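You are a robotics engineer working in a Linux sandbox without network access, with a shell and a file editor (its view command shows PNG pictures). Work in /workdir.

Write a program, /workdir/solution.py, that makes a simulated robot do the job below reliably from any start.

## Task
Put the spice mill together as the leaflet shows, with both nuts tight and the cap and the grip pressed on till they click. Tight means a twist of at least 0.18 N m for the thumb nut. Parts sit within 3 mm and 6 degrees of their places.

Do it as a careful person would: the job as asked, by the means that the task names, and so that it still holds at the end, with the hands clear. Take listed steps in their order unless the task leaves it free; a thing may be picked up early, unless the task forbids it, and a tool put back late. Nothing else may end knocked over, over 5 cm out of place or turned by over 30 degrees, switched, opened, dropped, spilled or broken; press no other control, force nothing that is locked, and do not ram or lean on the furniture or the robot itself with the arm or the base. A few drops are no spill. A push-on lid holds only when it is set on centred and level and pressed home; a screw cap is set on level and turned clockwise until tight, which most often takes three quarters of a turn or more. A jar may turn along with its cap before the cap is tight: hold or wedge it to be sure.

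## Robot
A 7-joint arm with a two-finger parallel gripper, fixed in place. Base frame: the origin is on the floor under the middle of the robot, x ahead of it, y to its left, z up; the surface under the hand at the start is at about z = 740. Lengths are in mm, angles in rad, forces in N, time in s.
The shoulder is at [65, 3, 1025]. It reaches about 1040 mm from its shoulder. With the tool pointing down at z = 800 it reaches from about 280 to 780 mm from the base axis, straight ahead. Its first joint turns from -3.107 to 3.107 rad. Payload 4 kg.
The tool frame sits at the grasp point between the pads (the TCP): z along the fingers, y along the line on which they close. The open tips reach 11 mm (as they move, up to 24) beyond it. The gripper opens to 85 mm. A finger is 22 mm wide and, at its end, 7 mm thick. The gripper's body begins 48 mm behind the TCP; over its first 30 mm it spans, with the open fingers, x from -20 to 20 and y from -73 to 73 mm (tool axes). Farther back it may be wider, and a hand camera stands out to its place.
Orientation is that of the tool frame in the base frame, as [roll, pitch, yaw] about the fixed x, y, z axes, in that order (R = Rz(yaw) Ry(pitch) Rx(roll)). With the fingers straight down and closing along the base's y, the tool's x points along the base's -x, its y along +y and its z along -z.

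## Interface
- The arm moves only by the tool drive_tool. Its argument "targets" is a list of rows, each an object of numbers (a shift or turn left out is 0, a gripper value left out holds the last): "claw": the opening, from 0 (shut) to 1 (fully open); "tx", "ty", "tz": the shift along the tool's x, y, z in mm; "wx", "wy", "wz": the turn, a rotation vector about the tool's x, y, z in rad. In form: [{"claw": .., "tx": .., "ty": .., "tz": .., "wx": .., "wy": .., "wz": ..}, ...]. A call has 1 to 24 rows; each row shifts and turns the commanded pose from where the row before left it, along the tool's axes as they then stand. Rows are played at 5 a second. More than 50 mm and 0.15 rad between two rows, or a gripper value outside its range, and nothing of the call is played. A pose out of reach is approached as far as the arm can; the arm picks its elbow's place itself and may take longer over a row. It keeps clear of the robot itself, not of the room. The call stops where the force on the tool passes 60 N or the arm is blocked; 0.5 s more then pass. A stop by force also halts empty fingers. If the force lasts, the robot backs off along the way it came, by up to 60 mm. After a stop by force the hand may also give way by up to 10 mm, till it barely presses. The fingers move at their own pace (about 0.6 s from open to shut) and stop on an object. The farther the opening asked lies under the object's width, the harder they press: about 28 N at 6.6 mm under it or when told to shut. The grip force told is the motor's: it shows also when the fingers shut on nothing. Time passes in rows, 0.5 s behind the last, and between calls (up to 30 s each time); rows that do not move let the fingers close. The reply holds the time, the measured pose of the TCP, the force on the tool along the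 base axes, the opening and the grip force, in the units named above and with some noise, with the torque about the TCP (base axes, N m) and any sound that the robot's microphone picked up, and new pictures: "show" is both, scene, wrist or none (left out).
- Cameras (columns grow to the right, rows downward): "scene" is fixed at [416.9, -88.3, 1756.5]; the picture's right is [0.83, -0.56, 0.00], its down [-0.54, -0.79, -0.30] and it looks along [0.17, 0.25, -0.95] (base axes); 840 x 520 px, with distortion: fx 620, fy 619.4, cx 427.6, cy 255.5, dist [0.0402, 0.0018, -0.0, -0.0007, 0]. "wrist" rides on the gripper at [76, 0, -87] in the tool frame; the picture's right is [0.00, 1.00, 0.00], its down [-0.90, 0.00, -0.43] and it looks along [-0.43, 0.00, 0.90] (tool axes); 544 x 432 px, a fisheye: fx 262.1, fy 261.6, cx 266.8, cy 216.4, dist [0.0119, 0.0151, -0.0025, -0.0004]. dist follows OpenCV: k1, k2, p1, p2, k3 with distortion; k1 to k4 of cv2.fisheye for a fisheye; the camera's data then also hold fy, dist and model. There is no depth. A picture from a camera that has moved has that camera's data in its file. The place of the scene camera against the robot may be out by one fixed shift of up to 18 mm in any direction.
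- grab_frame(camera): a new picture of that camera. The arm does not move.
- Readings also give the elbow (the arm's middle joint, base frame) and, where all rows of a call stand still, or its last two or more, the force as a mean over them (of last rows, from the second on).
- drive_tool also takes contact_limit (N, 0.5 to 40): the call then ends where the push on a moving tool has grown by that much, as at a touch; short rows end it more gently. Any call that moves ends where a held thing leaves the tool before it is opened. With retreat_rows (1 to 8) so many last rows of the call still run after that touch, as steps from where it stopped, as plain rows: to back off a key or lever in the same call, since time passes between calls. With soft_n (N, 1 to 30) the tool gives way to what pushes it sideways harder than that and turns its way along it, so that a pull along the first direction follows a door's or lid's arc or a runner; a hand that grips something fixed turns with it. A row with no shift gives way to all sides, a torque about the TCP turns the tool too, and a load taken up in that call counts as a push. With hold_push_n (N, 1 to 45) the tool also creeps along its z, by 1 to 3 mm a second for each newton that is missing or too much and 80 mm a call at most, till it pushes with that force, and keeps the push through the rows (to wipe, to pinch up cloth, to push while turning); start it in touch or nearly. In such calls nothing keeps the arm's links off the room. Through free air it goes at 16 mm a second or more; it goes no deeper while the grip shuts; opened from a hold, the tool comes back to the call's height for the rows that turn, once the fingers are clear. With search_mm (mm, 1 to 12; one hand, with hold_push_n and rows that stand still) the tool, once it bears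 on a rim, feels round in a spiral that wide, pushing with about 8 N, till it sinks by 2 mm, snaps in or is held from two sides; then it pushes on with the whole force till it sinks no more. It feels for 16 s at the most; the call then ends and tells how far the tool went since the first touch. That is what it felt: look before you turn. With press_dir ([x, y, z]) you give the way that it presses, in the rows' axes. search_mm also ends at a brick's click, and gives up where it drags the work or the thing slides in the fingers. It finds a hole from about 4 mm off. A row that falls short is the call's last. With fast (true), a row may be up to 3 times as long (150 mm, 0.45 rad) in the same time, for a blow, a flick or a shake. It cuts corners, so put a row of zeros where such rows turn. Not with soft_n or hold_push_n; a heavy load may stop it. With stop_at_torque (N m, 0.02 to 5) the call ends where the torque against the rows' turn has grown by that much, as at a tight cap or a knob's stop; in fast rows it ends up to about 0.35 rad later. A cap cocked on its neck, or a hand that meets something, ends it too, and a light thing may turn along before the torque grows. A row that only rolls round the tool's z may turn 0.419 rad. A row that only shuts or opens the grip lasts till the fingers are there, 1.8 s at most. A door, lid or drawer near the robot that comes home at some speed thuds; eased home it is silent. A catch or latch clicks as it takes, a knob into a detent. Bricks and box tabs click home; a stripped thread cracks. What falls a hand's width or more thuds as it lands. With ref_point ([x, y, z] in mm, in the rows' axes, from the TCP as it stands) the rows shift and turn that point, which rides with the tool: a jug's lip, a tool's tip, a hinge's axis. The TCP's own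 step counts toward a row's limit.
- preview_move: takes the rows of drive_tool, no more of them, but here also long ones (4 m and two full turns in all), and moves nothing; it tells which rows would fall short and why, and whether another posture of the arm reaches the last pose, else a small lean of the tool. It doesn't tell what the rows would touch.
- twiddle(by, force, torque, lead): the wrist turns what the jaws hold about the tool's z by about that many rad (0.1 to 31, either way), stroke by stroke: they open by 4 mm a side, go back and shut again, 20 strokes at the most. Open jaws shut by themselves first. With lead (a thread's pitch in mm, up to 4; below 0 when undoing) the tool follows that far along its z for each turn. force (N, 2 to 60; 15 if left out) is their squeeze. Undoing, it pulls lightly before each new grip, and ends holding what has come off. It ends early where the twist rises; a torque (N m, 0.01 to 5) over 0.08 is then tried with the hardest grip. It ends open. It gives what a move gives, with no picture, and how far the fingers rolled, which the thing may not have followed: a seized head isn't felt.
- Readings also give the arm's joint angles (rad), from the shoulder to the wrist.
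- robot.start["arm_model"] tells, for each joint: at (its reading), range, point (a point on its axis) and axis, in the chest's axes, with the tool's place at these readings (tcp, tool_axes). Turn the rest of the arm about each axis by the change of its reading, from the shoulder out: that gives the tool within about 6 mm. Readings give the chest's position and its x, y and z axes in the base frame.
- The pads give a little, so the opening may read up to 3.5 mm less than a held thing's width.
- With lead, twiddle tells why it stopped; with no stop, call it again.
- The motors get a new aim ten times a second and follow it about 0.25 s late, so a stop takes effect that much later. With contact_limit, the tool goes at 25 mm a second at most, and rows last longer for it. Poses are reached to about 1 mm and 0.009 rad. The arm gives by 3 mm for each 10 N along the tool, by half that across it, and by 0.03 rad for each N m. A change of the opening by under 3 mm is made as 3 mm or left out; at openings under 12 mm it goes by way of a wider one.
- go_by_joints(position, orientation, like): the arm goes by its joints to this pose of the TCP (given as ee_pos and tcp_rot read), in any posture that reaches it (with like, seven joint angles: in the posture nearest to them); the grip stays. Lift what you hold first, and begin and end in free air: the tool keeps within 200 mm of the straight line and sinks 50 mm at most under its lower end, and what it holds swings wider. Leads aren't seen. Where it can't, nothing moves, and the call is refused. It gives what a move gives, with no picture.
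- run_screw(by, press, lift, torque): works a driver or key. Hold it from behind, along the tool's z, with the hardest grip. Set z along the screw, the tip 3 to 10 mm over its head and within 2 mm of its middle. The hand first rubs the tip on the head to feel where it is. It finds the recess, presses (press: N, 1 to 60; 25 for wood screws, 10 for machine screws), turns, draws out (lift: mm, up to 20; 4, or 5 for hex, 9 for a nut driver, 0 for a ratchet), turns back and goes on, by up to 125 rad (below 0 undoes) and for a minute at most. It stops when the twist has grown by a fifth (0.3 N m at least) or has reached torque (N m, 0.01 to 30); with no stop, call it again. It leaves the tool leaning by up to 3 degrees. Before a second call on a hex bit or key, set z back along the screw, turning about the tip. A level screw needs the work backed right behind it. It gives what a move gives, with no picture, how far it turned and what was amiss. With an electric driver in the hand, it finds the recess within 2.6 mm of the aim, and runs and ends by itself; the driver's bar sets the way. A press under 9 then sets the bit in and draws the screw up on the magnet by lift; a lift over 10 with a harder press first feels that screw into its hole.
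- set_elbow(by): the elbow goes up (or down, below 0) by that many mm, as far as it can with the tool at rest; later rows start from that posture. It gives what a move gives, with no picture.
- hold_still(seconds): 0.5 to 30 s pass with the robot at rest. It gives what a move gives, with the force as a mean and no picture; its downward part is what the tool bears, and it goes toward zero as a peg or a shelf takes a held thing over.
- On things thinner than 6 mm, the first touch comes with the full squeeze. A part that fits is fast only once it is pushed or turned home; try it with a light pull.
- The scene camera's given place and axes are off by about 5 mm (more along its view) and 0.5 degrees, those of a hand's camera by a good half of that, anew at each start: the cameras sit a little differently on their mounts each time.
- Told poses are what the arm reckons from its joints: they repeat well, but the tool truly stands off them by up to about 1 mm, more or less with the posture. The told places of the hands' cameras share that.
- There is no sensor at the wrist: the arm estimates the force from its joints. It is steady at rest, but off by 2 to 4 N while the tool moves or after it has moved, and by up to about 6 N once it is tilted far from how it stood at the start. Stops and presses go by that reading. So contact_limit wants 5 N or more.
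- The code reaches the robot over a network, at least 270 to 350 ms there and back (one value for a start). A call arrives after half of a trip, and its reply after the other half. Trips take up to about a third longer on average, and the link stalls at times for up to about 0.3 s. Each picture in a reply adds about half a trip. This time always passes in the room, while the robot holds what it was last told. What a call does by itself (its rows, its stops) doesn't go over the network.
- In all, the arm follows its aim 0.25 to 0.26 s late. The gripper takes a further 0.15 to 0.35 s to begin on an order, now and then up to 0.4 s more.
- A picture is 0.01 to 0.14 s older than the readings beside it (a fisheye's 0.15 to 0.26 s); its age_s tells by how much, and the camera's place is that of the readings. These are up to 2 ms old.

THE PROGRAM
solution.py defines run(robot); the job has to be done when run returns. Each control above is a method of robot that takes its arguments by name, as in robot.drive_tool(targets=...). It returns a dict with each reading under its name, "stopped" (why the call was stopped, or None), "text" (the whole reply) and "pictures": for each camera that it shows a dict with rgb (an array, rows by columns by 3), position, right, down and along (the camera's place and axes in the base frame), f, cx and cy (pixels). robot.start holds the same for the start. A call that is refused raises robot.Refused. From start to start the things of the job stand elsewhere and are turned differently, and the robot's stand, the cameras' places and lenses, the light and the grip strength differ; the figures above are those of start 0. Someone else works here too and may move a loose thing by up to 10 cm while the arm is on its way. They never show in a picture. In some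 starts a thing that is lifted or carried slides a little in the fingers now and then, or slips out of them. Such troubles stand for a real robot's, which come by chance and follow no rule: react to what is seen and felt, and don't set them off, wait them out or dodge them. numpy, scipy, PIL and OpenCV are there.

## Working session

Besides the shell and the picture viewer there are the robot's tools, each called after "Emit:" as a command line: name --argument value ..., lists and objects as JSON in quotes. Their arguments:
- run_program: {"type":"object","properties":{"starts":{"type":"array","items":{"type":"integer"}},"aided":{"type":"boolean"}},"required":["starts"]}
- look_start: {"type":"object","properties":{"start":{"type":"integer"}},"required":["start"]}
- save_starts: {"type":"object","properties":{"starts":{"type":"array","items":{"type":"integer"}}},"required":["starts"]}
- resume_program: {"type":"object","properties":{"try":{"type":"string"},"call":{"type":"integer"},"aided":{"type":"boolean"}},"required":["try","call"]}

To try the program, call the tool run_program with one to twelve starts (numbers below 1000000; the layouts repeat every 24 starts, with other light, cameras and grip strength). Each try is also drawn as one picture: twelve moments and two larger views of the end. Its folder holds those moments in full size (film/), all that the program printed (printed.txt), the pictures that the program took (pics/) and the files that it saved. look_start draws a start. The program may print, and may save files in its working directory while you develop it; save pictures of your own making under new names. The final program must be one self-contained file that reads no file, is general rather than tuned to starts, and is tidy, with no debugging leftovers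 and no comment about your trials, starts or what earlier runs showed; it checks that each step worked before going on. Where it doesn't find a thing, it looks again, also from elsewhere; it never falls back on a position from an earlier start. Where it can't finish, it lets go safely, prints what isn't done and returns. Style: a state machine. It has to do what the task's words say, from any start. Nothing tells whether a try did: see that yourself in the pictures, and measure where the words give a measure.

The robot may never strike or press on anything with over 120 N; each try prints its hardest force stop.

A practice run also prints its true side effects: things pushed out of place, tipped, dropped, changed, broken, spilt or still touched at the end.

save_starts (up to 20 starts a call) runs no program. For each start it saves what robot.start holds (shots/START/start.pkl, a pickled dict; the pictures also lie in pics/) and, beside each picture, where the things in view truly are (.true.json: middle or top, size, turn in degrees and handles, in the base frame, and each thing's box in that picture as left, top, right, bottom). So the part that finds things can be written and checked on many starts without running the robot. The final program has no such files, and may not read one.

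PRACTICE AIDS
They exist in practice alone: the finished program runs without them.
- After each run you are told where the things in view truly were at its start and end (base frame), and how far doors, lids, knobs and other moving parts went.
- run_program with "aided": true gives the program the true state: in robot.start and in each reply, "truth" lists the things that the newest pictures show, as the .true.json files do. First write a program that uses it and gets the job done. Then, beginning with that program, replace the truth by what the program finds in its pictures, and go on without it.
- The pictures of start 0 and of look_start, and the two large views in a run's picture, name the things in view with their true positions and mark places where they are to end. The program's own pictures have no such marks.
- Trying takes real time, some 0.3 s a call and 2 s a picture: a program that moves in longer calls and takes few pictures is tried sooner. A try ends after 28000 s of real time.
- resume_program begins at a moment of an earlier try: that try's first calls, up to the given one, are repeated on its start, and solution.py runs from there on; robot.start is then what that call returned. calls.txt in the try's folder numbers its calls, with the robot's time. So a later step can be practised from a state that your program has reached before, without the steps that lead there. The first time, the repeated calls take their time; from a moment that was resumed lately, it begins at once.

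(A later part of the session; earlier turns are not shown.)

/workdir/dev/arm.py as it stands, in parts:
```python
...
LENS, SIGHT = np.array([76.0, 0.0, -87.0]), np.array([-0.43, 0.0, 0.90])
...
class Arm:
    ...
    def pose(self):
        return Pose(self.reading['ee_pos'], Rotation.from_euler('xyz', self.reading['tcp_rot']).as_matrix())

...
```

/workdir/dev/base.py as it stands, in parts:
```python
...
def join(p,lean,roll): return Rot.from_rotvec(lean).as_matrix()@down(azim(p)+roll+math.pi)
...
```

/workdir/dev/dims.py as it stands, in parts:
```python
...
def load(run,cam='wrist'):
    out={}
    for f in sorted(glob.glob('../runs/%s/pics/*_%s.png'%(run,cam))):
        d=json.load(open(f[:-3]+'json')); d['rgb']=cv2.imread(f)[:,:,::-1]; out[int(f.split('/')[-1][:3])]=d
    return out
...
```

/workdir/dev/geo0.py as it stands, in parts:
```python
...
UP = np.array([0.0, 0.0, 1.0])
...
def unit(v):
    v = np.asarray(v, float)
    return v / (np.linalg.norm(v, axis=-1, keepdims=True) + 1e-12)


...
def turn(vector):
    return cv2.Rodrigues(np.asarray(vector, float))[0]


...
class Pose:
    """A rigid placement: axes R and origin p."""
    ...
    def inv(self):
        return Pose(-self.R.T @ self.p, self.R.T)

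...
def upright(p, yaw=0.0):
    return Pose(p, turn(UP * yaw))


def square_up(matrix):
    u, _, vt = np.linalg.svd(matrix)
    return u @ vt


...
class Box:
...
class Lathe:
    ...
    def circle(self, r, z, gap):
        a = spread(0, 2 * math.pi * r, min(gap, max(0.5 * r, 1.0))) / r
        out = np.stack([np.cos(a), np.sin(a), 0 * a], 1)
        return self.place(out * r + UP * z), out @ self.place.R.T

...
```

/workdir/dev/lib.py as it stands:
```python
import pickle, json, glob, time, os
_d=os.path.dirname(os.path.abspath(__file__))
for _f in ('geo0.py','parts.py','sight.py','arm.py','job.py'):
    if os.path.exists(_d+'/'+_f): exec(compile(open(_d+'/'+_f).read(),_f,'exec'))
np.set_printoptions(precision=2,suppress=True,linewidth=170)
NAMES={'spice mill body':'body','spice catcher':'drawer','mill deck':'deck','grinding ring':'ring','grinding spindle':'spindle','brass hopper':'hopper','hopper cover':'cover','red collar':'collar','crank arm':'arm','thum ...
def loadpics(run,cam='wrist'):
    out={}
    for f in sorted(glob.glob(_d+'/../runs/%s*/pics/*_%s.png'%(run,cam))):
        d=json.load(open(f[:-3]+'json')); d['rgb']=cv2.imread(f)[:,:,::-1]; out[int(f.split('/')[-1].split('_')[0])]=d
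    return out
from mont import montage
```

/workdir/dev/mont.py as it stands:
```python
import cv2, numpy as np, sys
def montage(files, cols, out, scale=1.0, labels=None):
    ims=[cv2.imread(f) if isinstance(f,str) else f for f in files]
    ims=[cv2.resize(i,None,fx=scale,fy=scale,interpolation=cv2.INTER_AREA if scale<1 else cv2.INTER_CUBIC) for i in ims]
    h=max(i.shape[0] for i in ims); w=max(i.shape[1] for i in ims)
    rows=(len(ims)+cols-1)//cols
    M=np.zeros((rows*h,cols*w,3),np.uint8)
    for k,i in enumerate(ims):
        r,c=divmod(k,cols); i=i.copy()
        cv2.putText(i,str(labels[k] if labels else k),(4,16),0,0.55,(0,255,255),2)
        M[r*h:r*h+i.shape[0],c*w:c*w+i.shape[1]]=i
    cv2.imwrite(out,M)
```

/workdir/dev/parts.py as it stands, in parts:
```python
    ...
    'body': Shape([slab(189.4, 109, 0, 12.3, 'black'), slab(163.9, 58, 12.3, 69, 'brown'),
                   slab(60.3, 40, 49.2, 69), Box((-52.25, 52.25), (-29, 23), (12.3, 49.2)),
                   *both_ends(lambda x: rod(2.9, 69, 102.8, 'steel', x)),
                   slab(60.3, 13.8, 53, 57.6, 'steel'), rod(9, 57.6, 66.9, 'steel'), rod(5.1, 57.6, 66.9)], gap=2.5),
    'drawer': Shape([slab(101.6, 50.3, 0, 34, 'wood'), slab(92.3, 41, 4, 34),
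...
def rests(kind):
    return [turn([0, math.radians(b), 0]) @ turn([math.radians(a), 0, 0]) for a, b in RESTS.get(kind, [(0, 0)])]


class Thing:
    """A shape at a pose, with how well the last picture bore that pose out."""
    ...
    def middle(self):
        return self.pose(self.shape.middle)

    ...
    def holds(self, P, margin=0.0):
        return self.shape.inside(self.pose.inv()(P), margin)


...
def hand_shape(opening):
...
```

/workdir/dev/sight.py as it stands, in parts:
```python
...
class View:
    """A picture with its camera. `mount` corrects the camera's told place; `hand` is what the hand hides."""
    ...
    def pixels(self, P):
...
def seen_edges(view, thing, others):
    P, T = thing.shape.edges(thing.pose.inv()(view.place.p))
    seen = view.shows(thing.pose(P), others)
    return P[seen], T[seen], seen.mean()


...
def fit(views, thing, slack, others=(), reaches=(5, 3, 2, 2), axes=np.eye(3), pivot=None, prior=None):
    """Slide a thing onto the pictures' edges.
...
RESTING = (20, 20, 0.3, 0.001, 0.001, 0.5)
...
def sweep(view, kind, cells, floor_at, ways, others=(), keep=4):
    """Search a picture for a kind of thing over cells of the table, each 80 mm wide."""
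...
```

View /workdir/dev/m1.png

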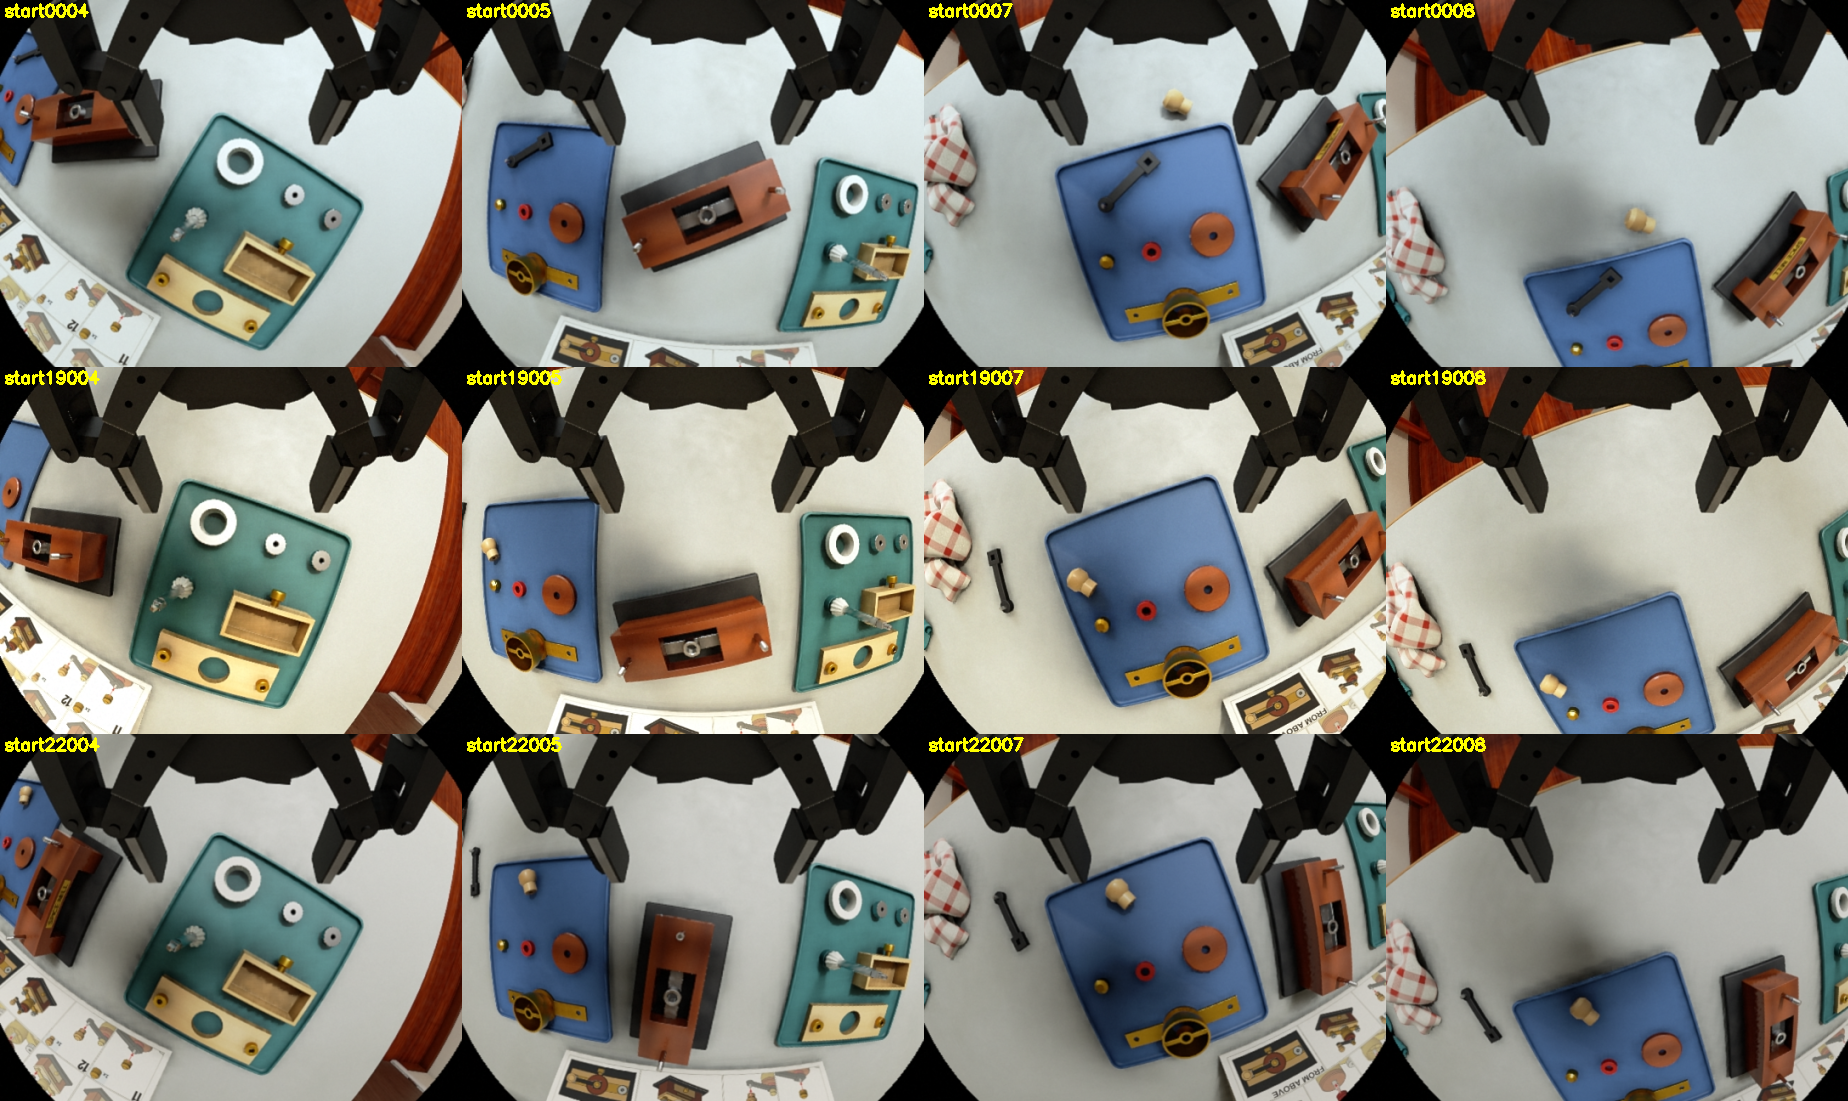

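```bash
cd /workdir/dev; cat >> lib.py <<'E'
CAM=Pose(LENS,square_up(np.array([[0,1,0],[-0.902,0,-0.4315],[-0.4315,0,0.902]]).T))
def wview(pic,mount=None,opening=85):
    v=View(pic,mount); v.tool=v.told@CAM.inv(); v.hand=hand_shape(opening); return v
def truth(i):
    return [t for t in json.load(open(_d+'/../shots/%d/pics/000_scene.true.json'%(i%24)))['things'] if t['name'] in NAMES]
E
cat > t2.py <<'E'
from lib import *
import sys
res={}
for i in [0,1,5,7,9,12,13,15,19,21,22,23]:
    pics=loadpics('006_start%d/..'%i) if 0 else None
    pics={}
    for f in sorted(glob.glob('../runs/006_start%d/pics/*_wrist.png'%i))[1:]:
        d=json.load(open(f[:-3]+'json')); d['rgb']=cv2.imread(f)[:,:,::-1]; pics[len(pics)]=d
    V=[wview(p) for p in pics.values()]; tr=truth(i); trays=[]
    def floor_at(c):
        return 740+4.6*any(np.all(abs(t.pose.inv()([*c[:2],0])[:2])<(119.5,134.5)) for t in trays)
    others=[]
    for vi,kinds in ((0,['teal tray']),(2,['blue tray']),(1,['body']),(0,['deck','drawer','ring','spindle','nut']),(2,['hopper','cover','arm','grip','collar','cap'])):
        v=V[vi]
        cells=[(60+x,y) for x in range(-120,900,80) for y in range(-880,900,80) if 300<math.hypot(x,y)<860 and np.linalg.norm(v.place.p[:2]-(60+x,y))<300]
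        if len(trays)==2:
            mid=(trays[0].pose.p+trays[1].pose.p)/2; ahead=np.cross(unit(trays[0].pose.p-trays[1].pose.p),UP)
            cells=[c for c in cells if (np.array(c)-mid[:2])@ahead[:2]<135]
        for k in kinds:
            t0=time.time()
            ways=rests(k)[:2] if k=='grip' else rests(k)[:1]
            f=sweep(v,k,cells,floor_at,ways,others,keep=5 if k=='nut' else 4)
            T=[t['centre'][:2] for t in tr if NAMES[t['name']]==k]
            if 'tray' in k: T=[f[0].middle[:2]]; trays.append(f[0])
            err=[min(np.linalg.norm(t.middle[:2]-c) for c in T) for t in f]
            good=[t for t,e in zip(f,err) if e<8]; bad=[t for t,e in zip(f,err) if e>=8 and not any(np.linalg.norm(t.middle-o.middle)<20 or o.holds(t.middle,-6) for o in others)]
            n=2 if k=='nut' else 1
            res.setdefault(k,[]).append('%s/%s/%.2f'%(','.join('%.2f'%t.match for t in good[:n]) or '-',','.join('%.2f'%t.match for t in good[n:n+1]) or '-',max([t.match for t in bad],default=0))+'(%.0f,%.1fs)'%(err[0] if err else -1,time.time()-t0))
            if 'tray' not in k: others+=good[:n]
for k in res: print(k,' '.join(res[k]))
E
time python t2.py
```

```text
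teal tray 0.51/0.32/0.11(0,0.3s) 0.45/0.13/0.12(0,0.3s) 0.28/0.10/0.20(0,0.3s) 0.41/0.31/0.00(0,0.2s) 0.57/0.13/0.16(0,0.3s) 0.42/0.35/0.13(0,0.3s) 0.40/0.23/0.19(0,0.2s) 0.41/0.11/0.22(0,0.3s) 0.41/0.27/0.12(0,0.3s) 0.38/0.13/0.11(0,0.2s) 0.40/0.17/0.19(0,0.3s) 0.34/0.19/0.19(0,0.3s)
blue tray 0.40/0.37/0.21(0,0.3s) 0.41/0.21/0.17(0,0.3s) 0.36/0.35/0.18(0,0.3s) 0.40/0.39/0.28(0,0.3s) 0.38/0.32/0.22(0,0.3s) 0.37/0.34/0.28(0,0.3s) 0.46/0.38/0.26(0,0.3s) 0.43/0.18/0.23(0,0.3s) 0.62/-/0.20(0,0.3s) 0.30/0.24/0.17(0,0.3s) 0.44/0.40/0.14(0,0.3s) 0.60/0.31/0.25(0,0.3s)
body 0.73/0.71/0.00(2,1.8s) 0.82/0.76/0.00(1,0.5s) 0.47/0.43/0.14(1,0.6s) 0.65/0.53/0.18(4,0.9s) 0.64/0.57/0.19(3,0.6s) 0.44/0.39/0.13(2,0.5s) 0.67/0.41/0.21(2,0.5s) 0.77/0.75/0.00(4,0.5s) 0.72/0.66/0.23(1,0.4s) 0.68/0.67/0.00(2,0.4s) 0.82/0.80/0.00(3,0.4s) 0.76/0.74/0.16(4,0.4s)
deck 0.92/0.42/0.00(1,0.3s) 0.90/0.36/0.23(2,0.3s) 0.59/0.32/0.00(3,0.2s) 0.77/0.39/0.22(5,0.4s) 0.83/0.31/0.24(3,0.2s) 0.61/0.37/0.25(3,0.2s) 0.72/0.33/0.32(3,0.3s) 0.88/0.34/0.00(3,0.2s) 0.80/0.31/0.29(2,0.2s) 0.79/0.34/0.28(3,0.2s) 0.90/0.33/0.00(2,0.2s) 0.83/0.36/0.23(5,0.2s)
drawer 0.74/0.30/0.42(1,0.6s) 0.73/0.30/0.70(2,0.5s) 0.55/0.31/0.55(3,0.3s) 0.62/0.30/0.58(6,0.5s) 0.64/0.28/0.58(4,0.3s) 0.51/0.28/0.52(21,0.3s) 0.63/0.25/0.60(3,0.4s) 0.70/0.25/0.68(3,0.5s) 0.67/0.32/0.63(2,0.5s) 0.68/0.30/0.64(2,0.4s) 0.75/0.26/0.69(3,0.3s) 0.70/0.28/0.66(5,0.4s)
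ring 0.74/-/0.15(2,0.4s) 0.76/-/0.22(1,0.3s) 0.64/-/0.11(1,0.3s) 0.78/-/0.08(5,0.3s) 0.75/-/0.10(3,0.3s) 0.61/-/0.14(1,0.3s) 0.66/-/0.06(2,0.2s) 0.75/-/0.19(4,0.3s) 0.76/-/0.13(1,0.3s) 0.73/-/0.14(2,0.2s) 0.80/-/0.12(3,0.3s) 0.76/-/0.11(4,0.3s)
spindle 0.56/-/0.26(0,0.2s) 0.46/-/0.29(4,0.2s) 0.64/-/0.41(3,0.2s) 0.52/-/0.31(4,0.2s) 0.55/-/0.25(2,0.2s) 0.60/-/0.27(2,0.1s) 0.53/-/0.32(4,0.1s) 0.51/-/0.28(2,0.2s) 0.61/-/0.32(2,0.1s) 0.53/-/0.24(2,0.1s) 0.60/-/0.29(2,0.1s) -/-/0.34(84,0.1s)
nut 0.78,0.75/-/0.00(2,0.1s) 0.77,0.75/-/0.00(1,0.1s) 0.88,0.74/-/0.00(2,0.1s) 0.80,0.78/-/0.20(6,0.1s) 0.80/-/0.32(6,0.1s) 0.86,0.80/-/0.26(3,0.1s) 0.76,0.66/-/0.15(2,0.1s) 0.78,0.74/-/0.14(4,0.1s) 0.85,0.83/-/0.33(1,0.1s) 0.76,0.71/-/0.29(4,0.1s) 0.77,0.74/-/0.02(3,0.1s) 0.76,0.74/-/0.59(4,0.1s)
hopper 0.70/0.70/0.00(3,0.7s) 0.71/0.38/0.00(1,0.4s) 0.55/0.55/0.00(5,0.3s) 0.69/0.68/0.00(6,0.3s) 0.68/0.37/0.00(4,0.5s) 0.61/0.56/0.00(4,0.5s) 0.58/0.57/0.00(3,0.3s) 0.67/0.38/0.00(4,0.3s) 0.72/0.45/0.00(1,0.6s) 0.59/0.39/0.00(5,0.3s) 0.73/0.72/0.00(3,0.3s) 0.66/0.60/0.00(4,0.4s)
cover 0.69/-/0.00(2,0.3s) 0.66/-/0.00(2,0.3s) 0.54/-/0.67(253,0.3s) 0.62/-/0.00(6,0.3s) 0.62/-/0.00(4,0.3s) 0.52/-/0.36(3,0.3s) 0.63/-/0.30(1,0.3s) 0.62/-/0.14(4,0.3s) 0.64/-/0.14(2,0.3s) 0.62/-/0.00(4,0.3s) 0.64/-/0.00(3,0.3s) 0.63/-/0.00(3,0.3s)
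arm 0.65/0.40/0.00(3,0.9s) 0.71/0.35/0.00(1,0.8s) 0.53/0.35/0.00(4,0.5s) 0.65/0.40/0.00(5,0.5s) 0.70/0.43/0.00(4,0.5s) 0.77/0.48/0.00(3,0.9s) 0.45/-/0.00(2,0.6s) 0.63/0.42/0.00(4,0.7s) 0.85/0.52/0.00(3,0.6s) 0.70/0.43/0.00(3,0.6s) 0.75/0.49/0.00(3,0.6s) 0.72/0.41/0.00(4,0.6s)
grip 0.50/0.43/0.00(2,1.1s) 0.73/0.72/0.00(1,1.0s) 0.74/0.74/0.00(3,1.2s) -/-/0.00(160,0.9s) 0.67/0.67/0.00(2,1.1s) 0.70/0.46/0.50(1,1.2s) 0.68/0.68/0.00(4,0.8s) 0.66/0.56/0.00(3,0.6s) 0.63/0.50/0.00(1,1.9s) 0.58/0.55/0.43(3,1.3s) 0.63/0.53/0.00(2,1.0s) 0.65/0.64/0.00(5,1.7s)
collar 0.78/-/0.00(2,0.0s) 0.76/-/0.10(1,0.1s) 0.77/-/0.00(3,0.1s) 0.86/-/0.00(5,0.1s) 0.82/-/0.00(4,0.1s) 0.74/-/0.00(2,0.1s) 0.74/-/0.00(2,0.1s) 0.75/-/0.10(3,0.1s) 0.78/-/0.00(0,0.1s) 0.70/-/0.09(3,0.1s) 0.80/-/0.00(3,0.0s) 0.77/-/0.00(4,0.1s)
cap 0.75/-/0.00(2,0.1s) 0.66/-/0.00(1,0.1s) 0.72/-/0.00(3,0.1s) 0.82/-/0.00(5,0.1s) 0.75/-/0.00(3,0.1s) 0.79/-/0.00(2,0.1s) 0.64/-/0.00(2,0.1s) 0.71/-/0.94(123,0.1s) 0.78/-/0.00(1,0.1s) 0.75/-/0.00(4,0.1s) 0.81/-/0.00(3,0.1s) 0.70/-/0.00(4,0.1s)
real	1m1.217s
user	1m27.643s
sys	0m0.879s
```

```bash
cd /workdir/dev; cat >> lib.py <<'E'
def overlay(v,things,scale=3,crop=True,others=(),pad=12):
    im=cv2.resize(v.rgb[:,:,::-1].clip(0,255).astype(np.uint8),None,fx=scale,fy=scale,interpolation=cv2.INTER_CUBIC); U=[]
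    for t in things:
        P,T,_=seen_edges(v,t,[o for o in list(things)+list(others) if o is not t]); uv=v.pixels(t.pose(P)); U.append(uv)
        for u in uv: cv2.circle(im,tuple(np.round((u+0.5)*scale-0.5).astype(int)),1,(0,255,0),-1)
    U=np.vstack(U)
    if crop and len(U):
        lo=(np.maximum(U.min(0)-pad,0)*scale).astype(int); hi=((U.max(0)+pad)*scale).astype(int); im=im[lo[1]:hi[1],lo[0]:hi[0]]
    return im[::-1,::-1].copy()
E
cat > t3.py <<'E'
from lib import *
pics=loadpics('004_start3'); mount=Pose((0.1,0.75,0.97),turn(np.array([-2,2,-5.7])/1000))
b=Thing('body',upright([594.6,13.3,740],math.radians(-13)))
V=[wview(pics[k],mount) for k in (22,26,27,30,31,33)]
b=fit(V,b,RESTING); print(b.pose.p,b.match)
t=Thing('teal tray',upright([666,303,740],math.radians(2)))
V2=[wview(pics[k],mount) for k in (1,2,9,10,12,18)]
t=fit(V2,t,RESTING,reaches=(12,8,5,3,2)); print(t.pose.p,t.match,t.pose.yaw)
a=overlay(V[2],[b],3); c=overlay(V2[4],[t],2); d=overlay(V2[0],[t],3)
montage([a,c,d],2,'m1.png')
v=V[2]
# label corners: rays onto the front face
E
python t3.py
```

```text
[594.47  13.29 740.14] 0.6852255269326725
[665.98 306.83 739.06] 0.08096628650480507 0.0321419541295064
```

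View /workdir/dev/m1.png

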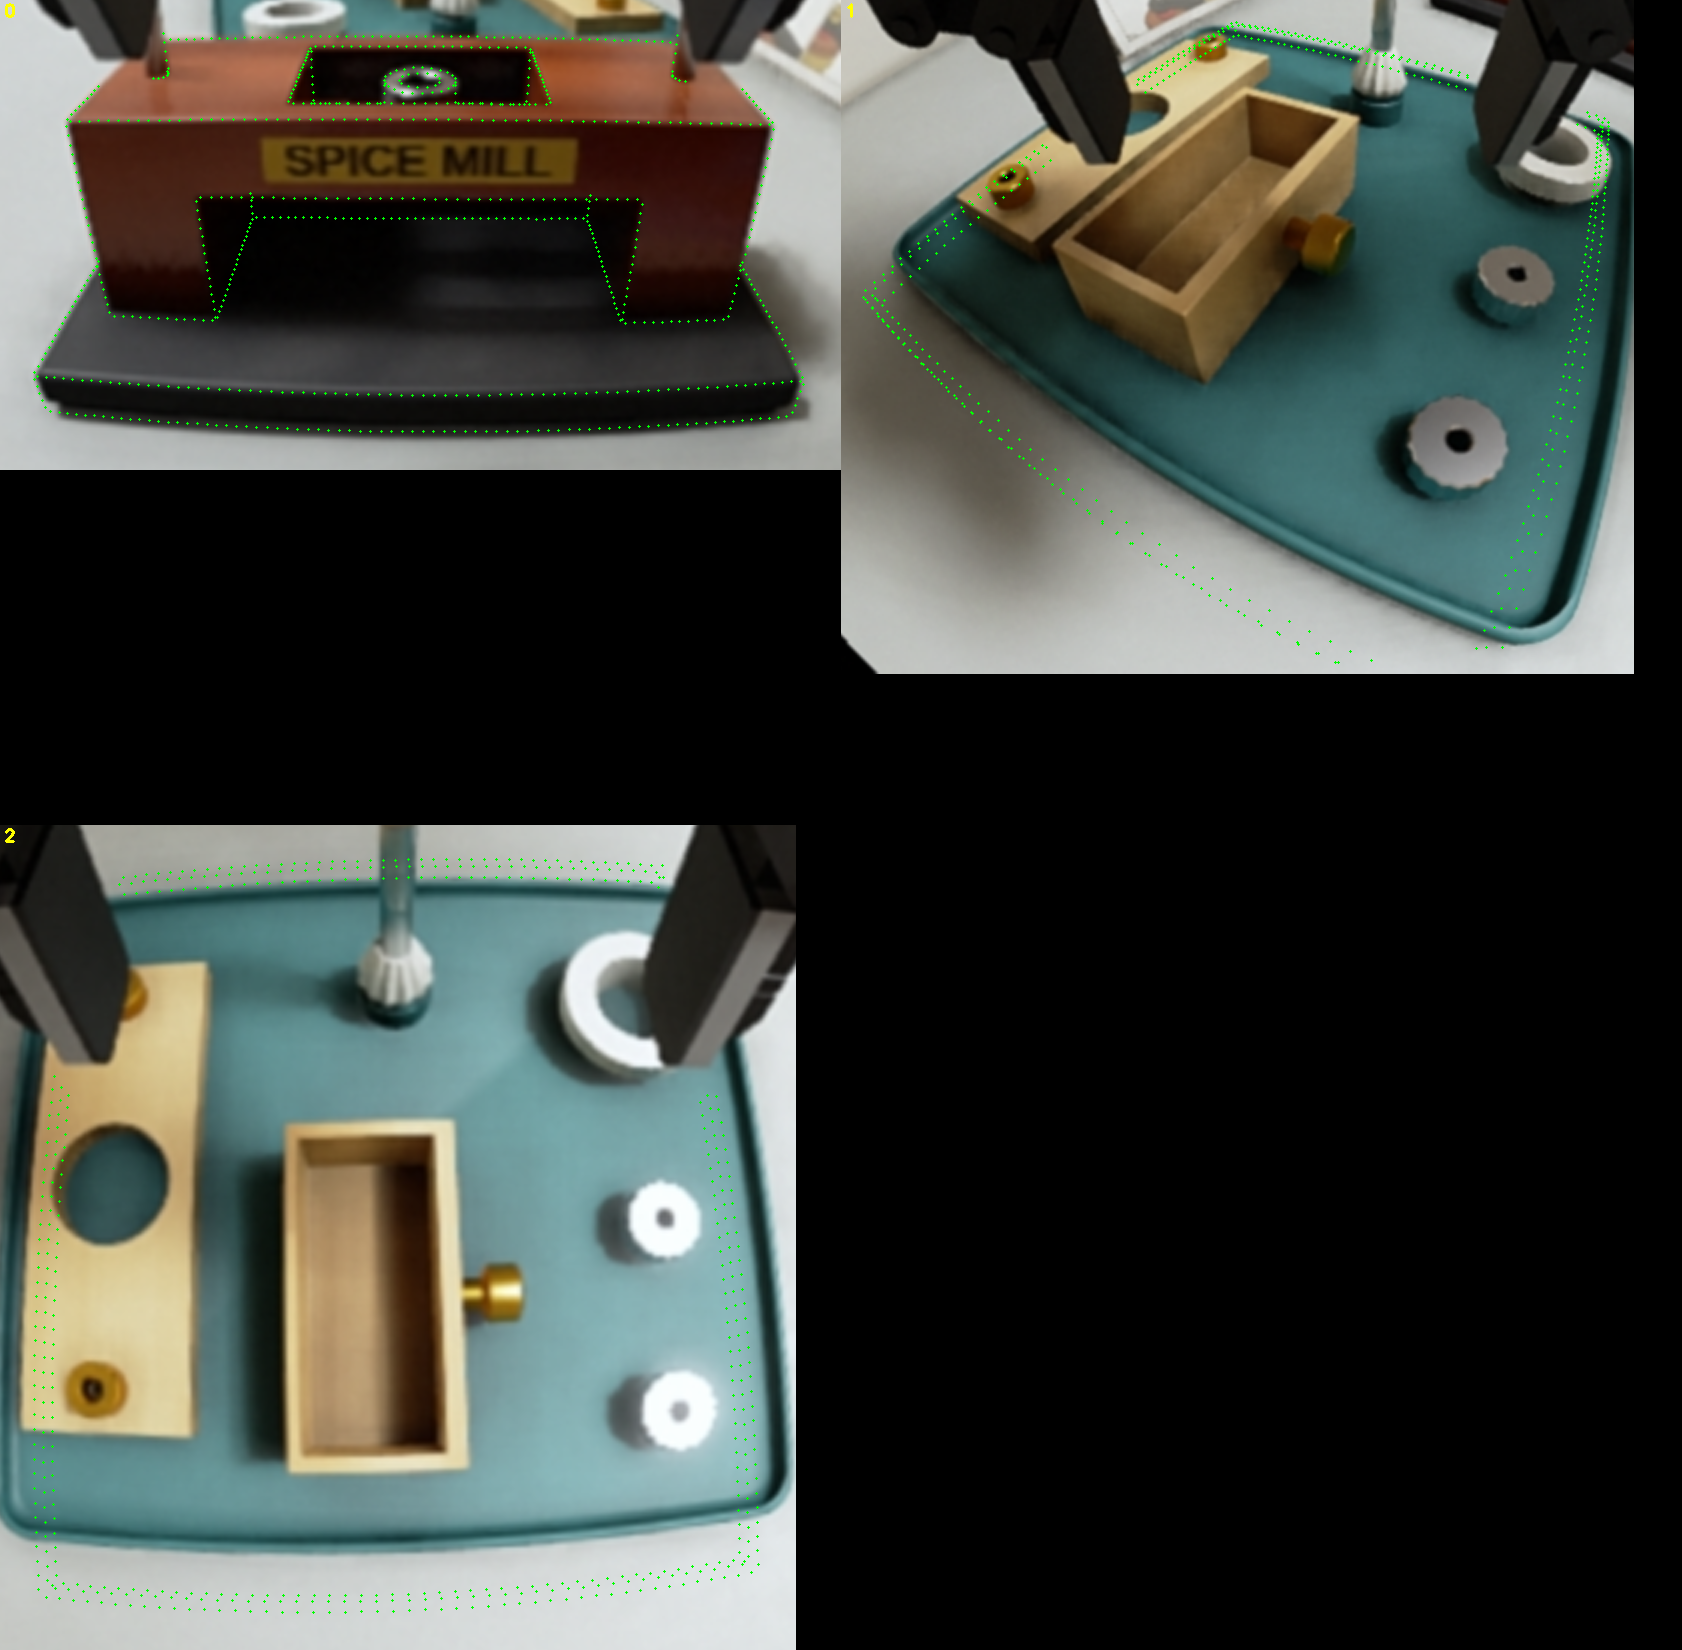

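```bash
cd /workdir/dev; python - <<'E'
s=open('parts.py').read()
s=s.replace("""Box((-52.25, 52.25), (-29, 23), (12.3, 49.2)),
""","""Box((-52.25, 52.25), (-29, 23), (12.3, 49.2)),
                   Box((-34, 34), (-29.5, -29), (53, 65), 'brass'),
""")
open('parts.py','w').write(s)
E
sed -i 's/math.radians(2)))/math.radians(92)))/; s/overlay(V2\[4\],\[t\],2)/overlay(V2[3],[t],2)/; s/montage(\[a,c,d\],2/montage([a,c,d],3/; s/overlay(V\[2\],\[b\],3)/overlay(V[2],[b],2)/; s/overlay(V2\[0\],\[t\],3)/overlay(V2[0],[t],2.5)/' t3.py; python t3.py
```

```text
[594.47  13.29 740.12] 0.6809283003648429
[665.49 302.19 739.81] 0.45106149399974393 1.6010337635486707
```

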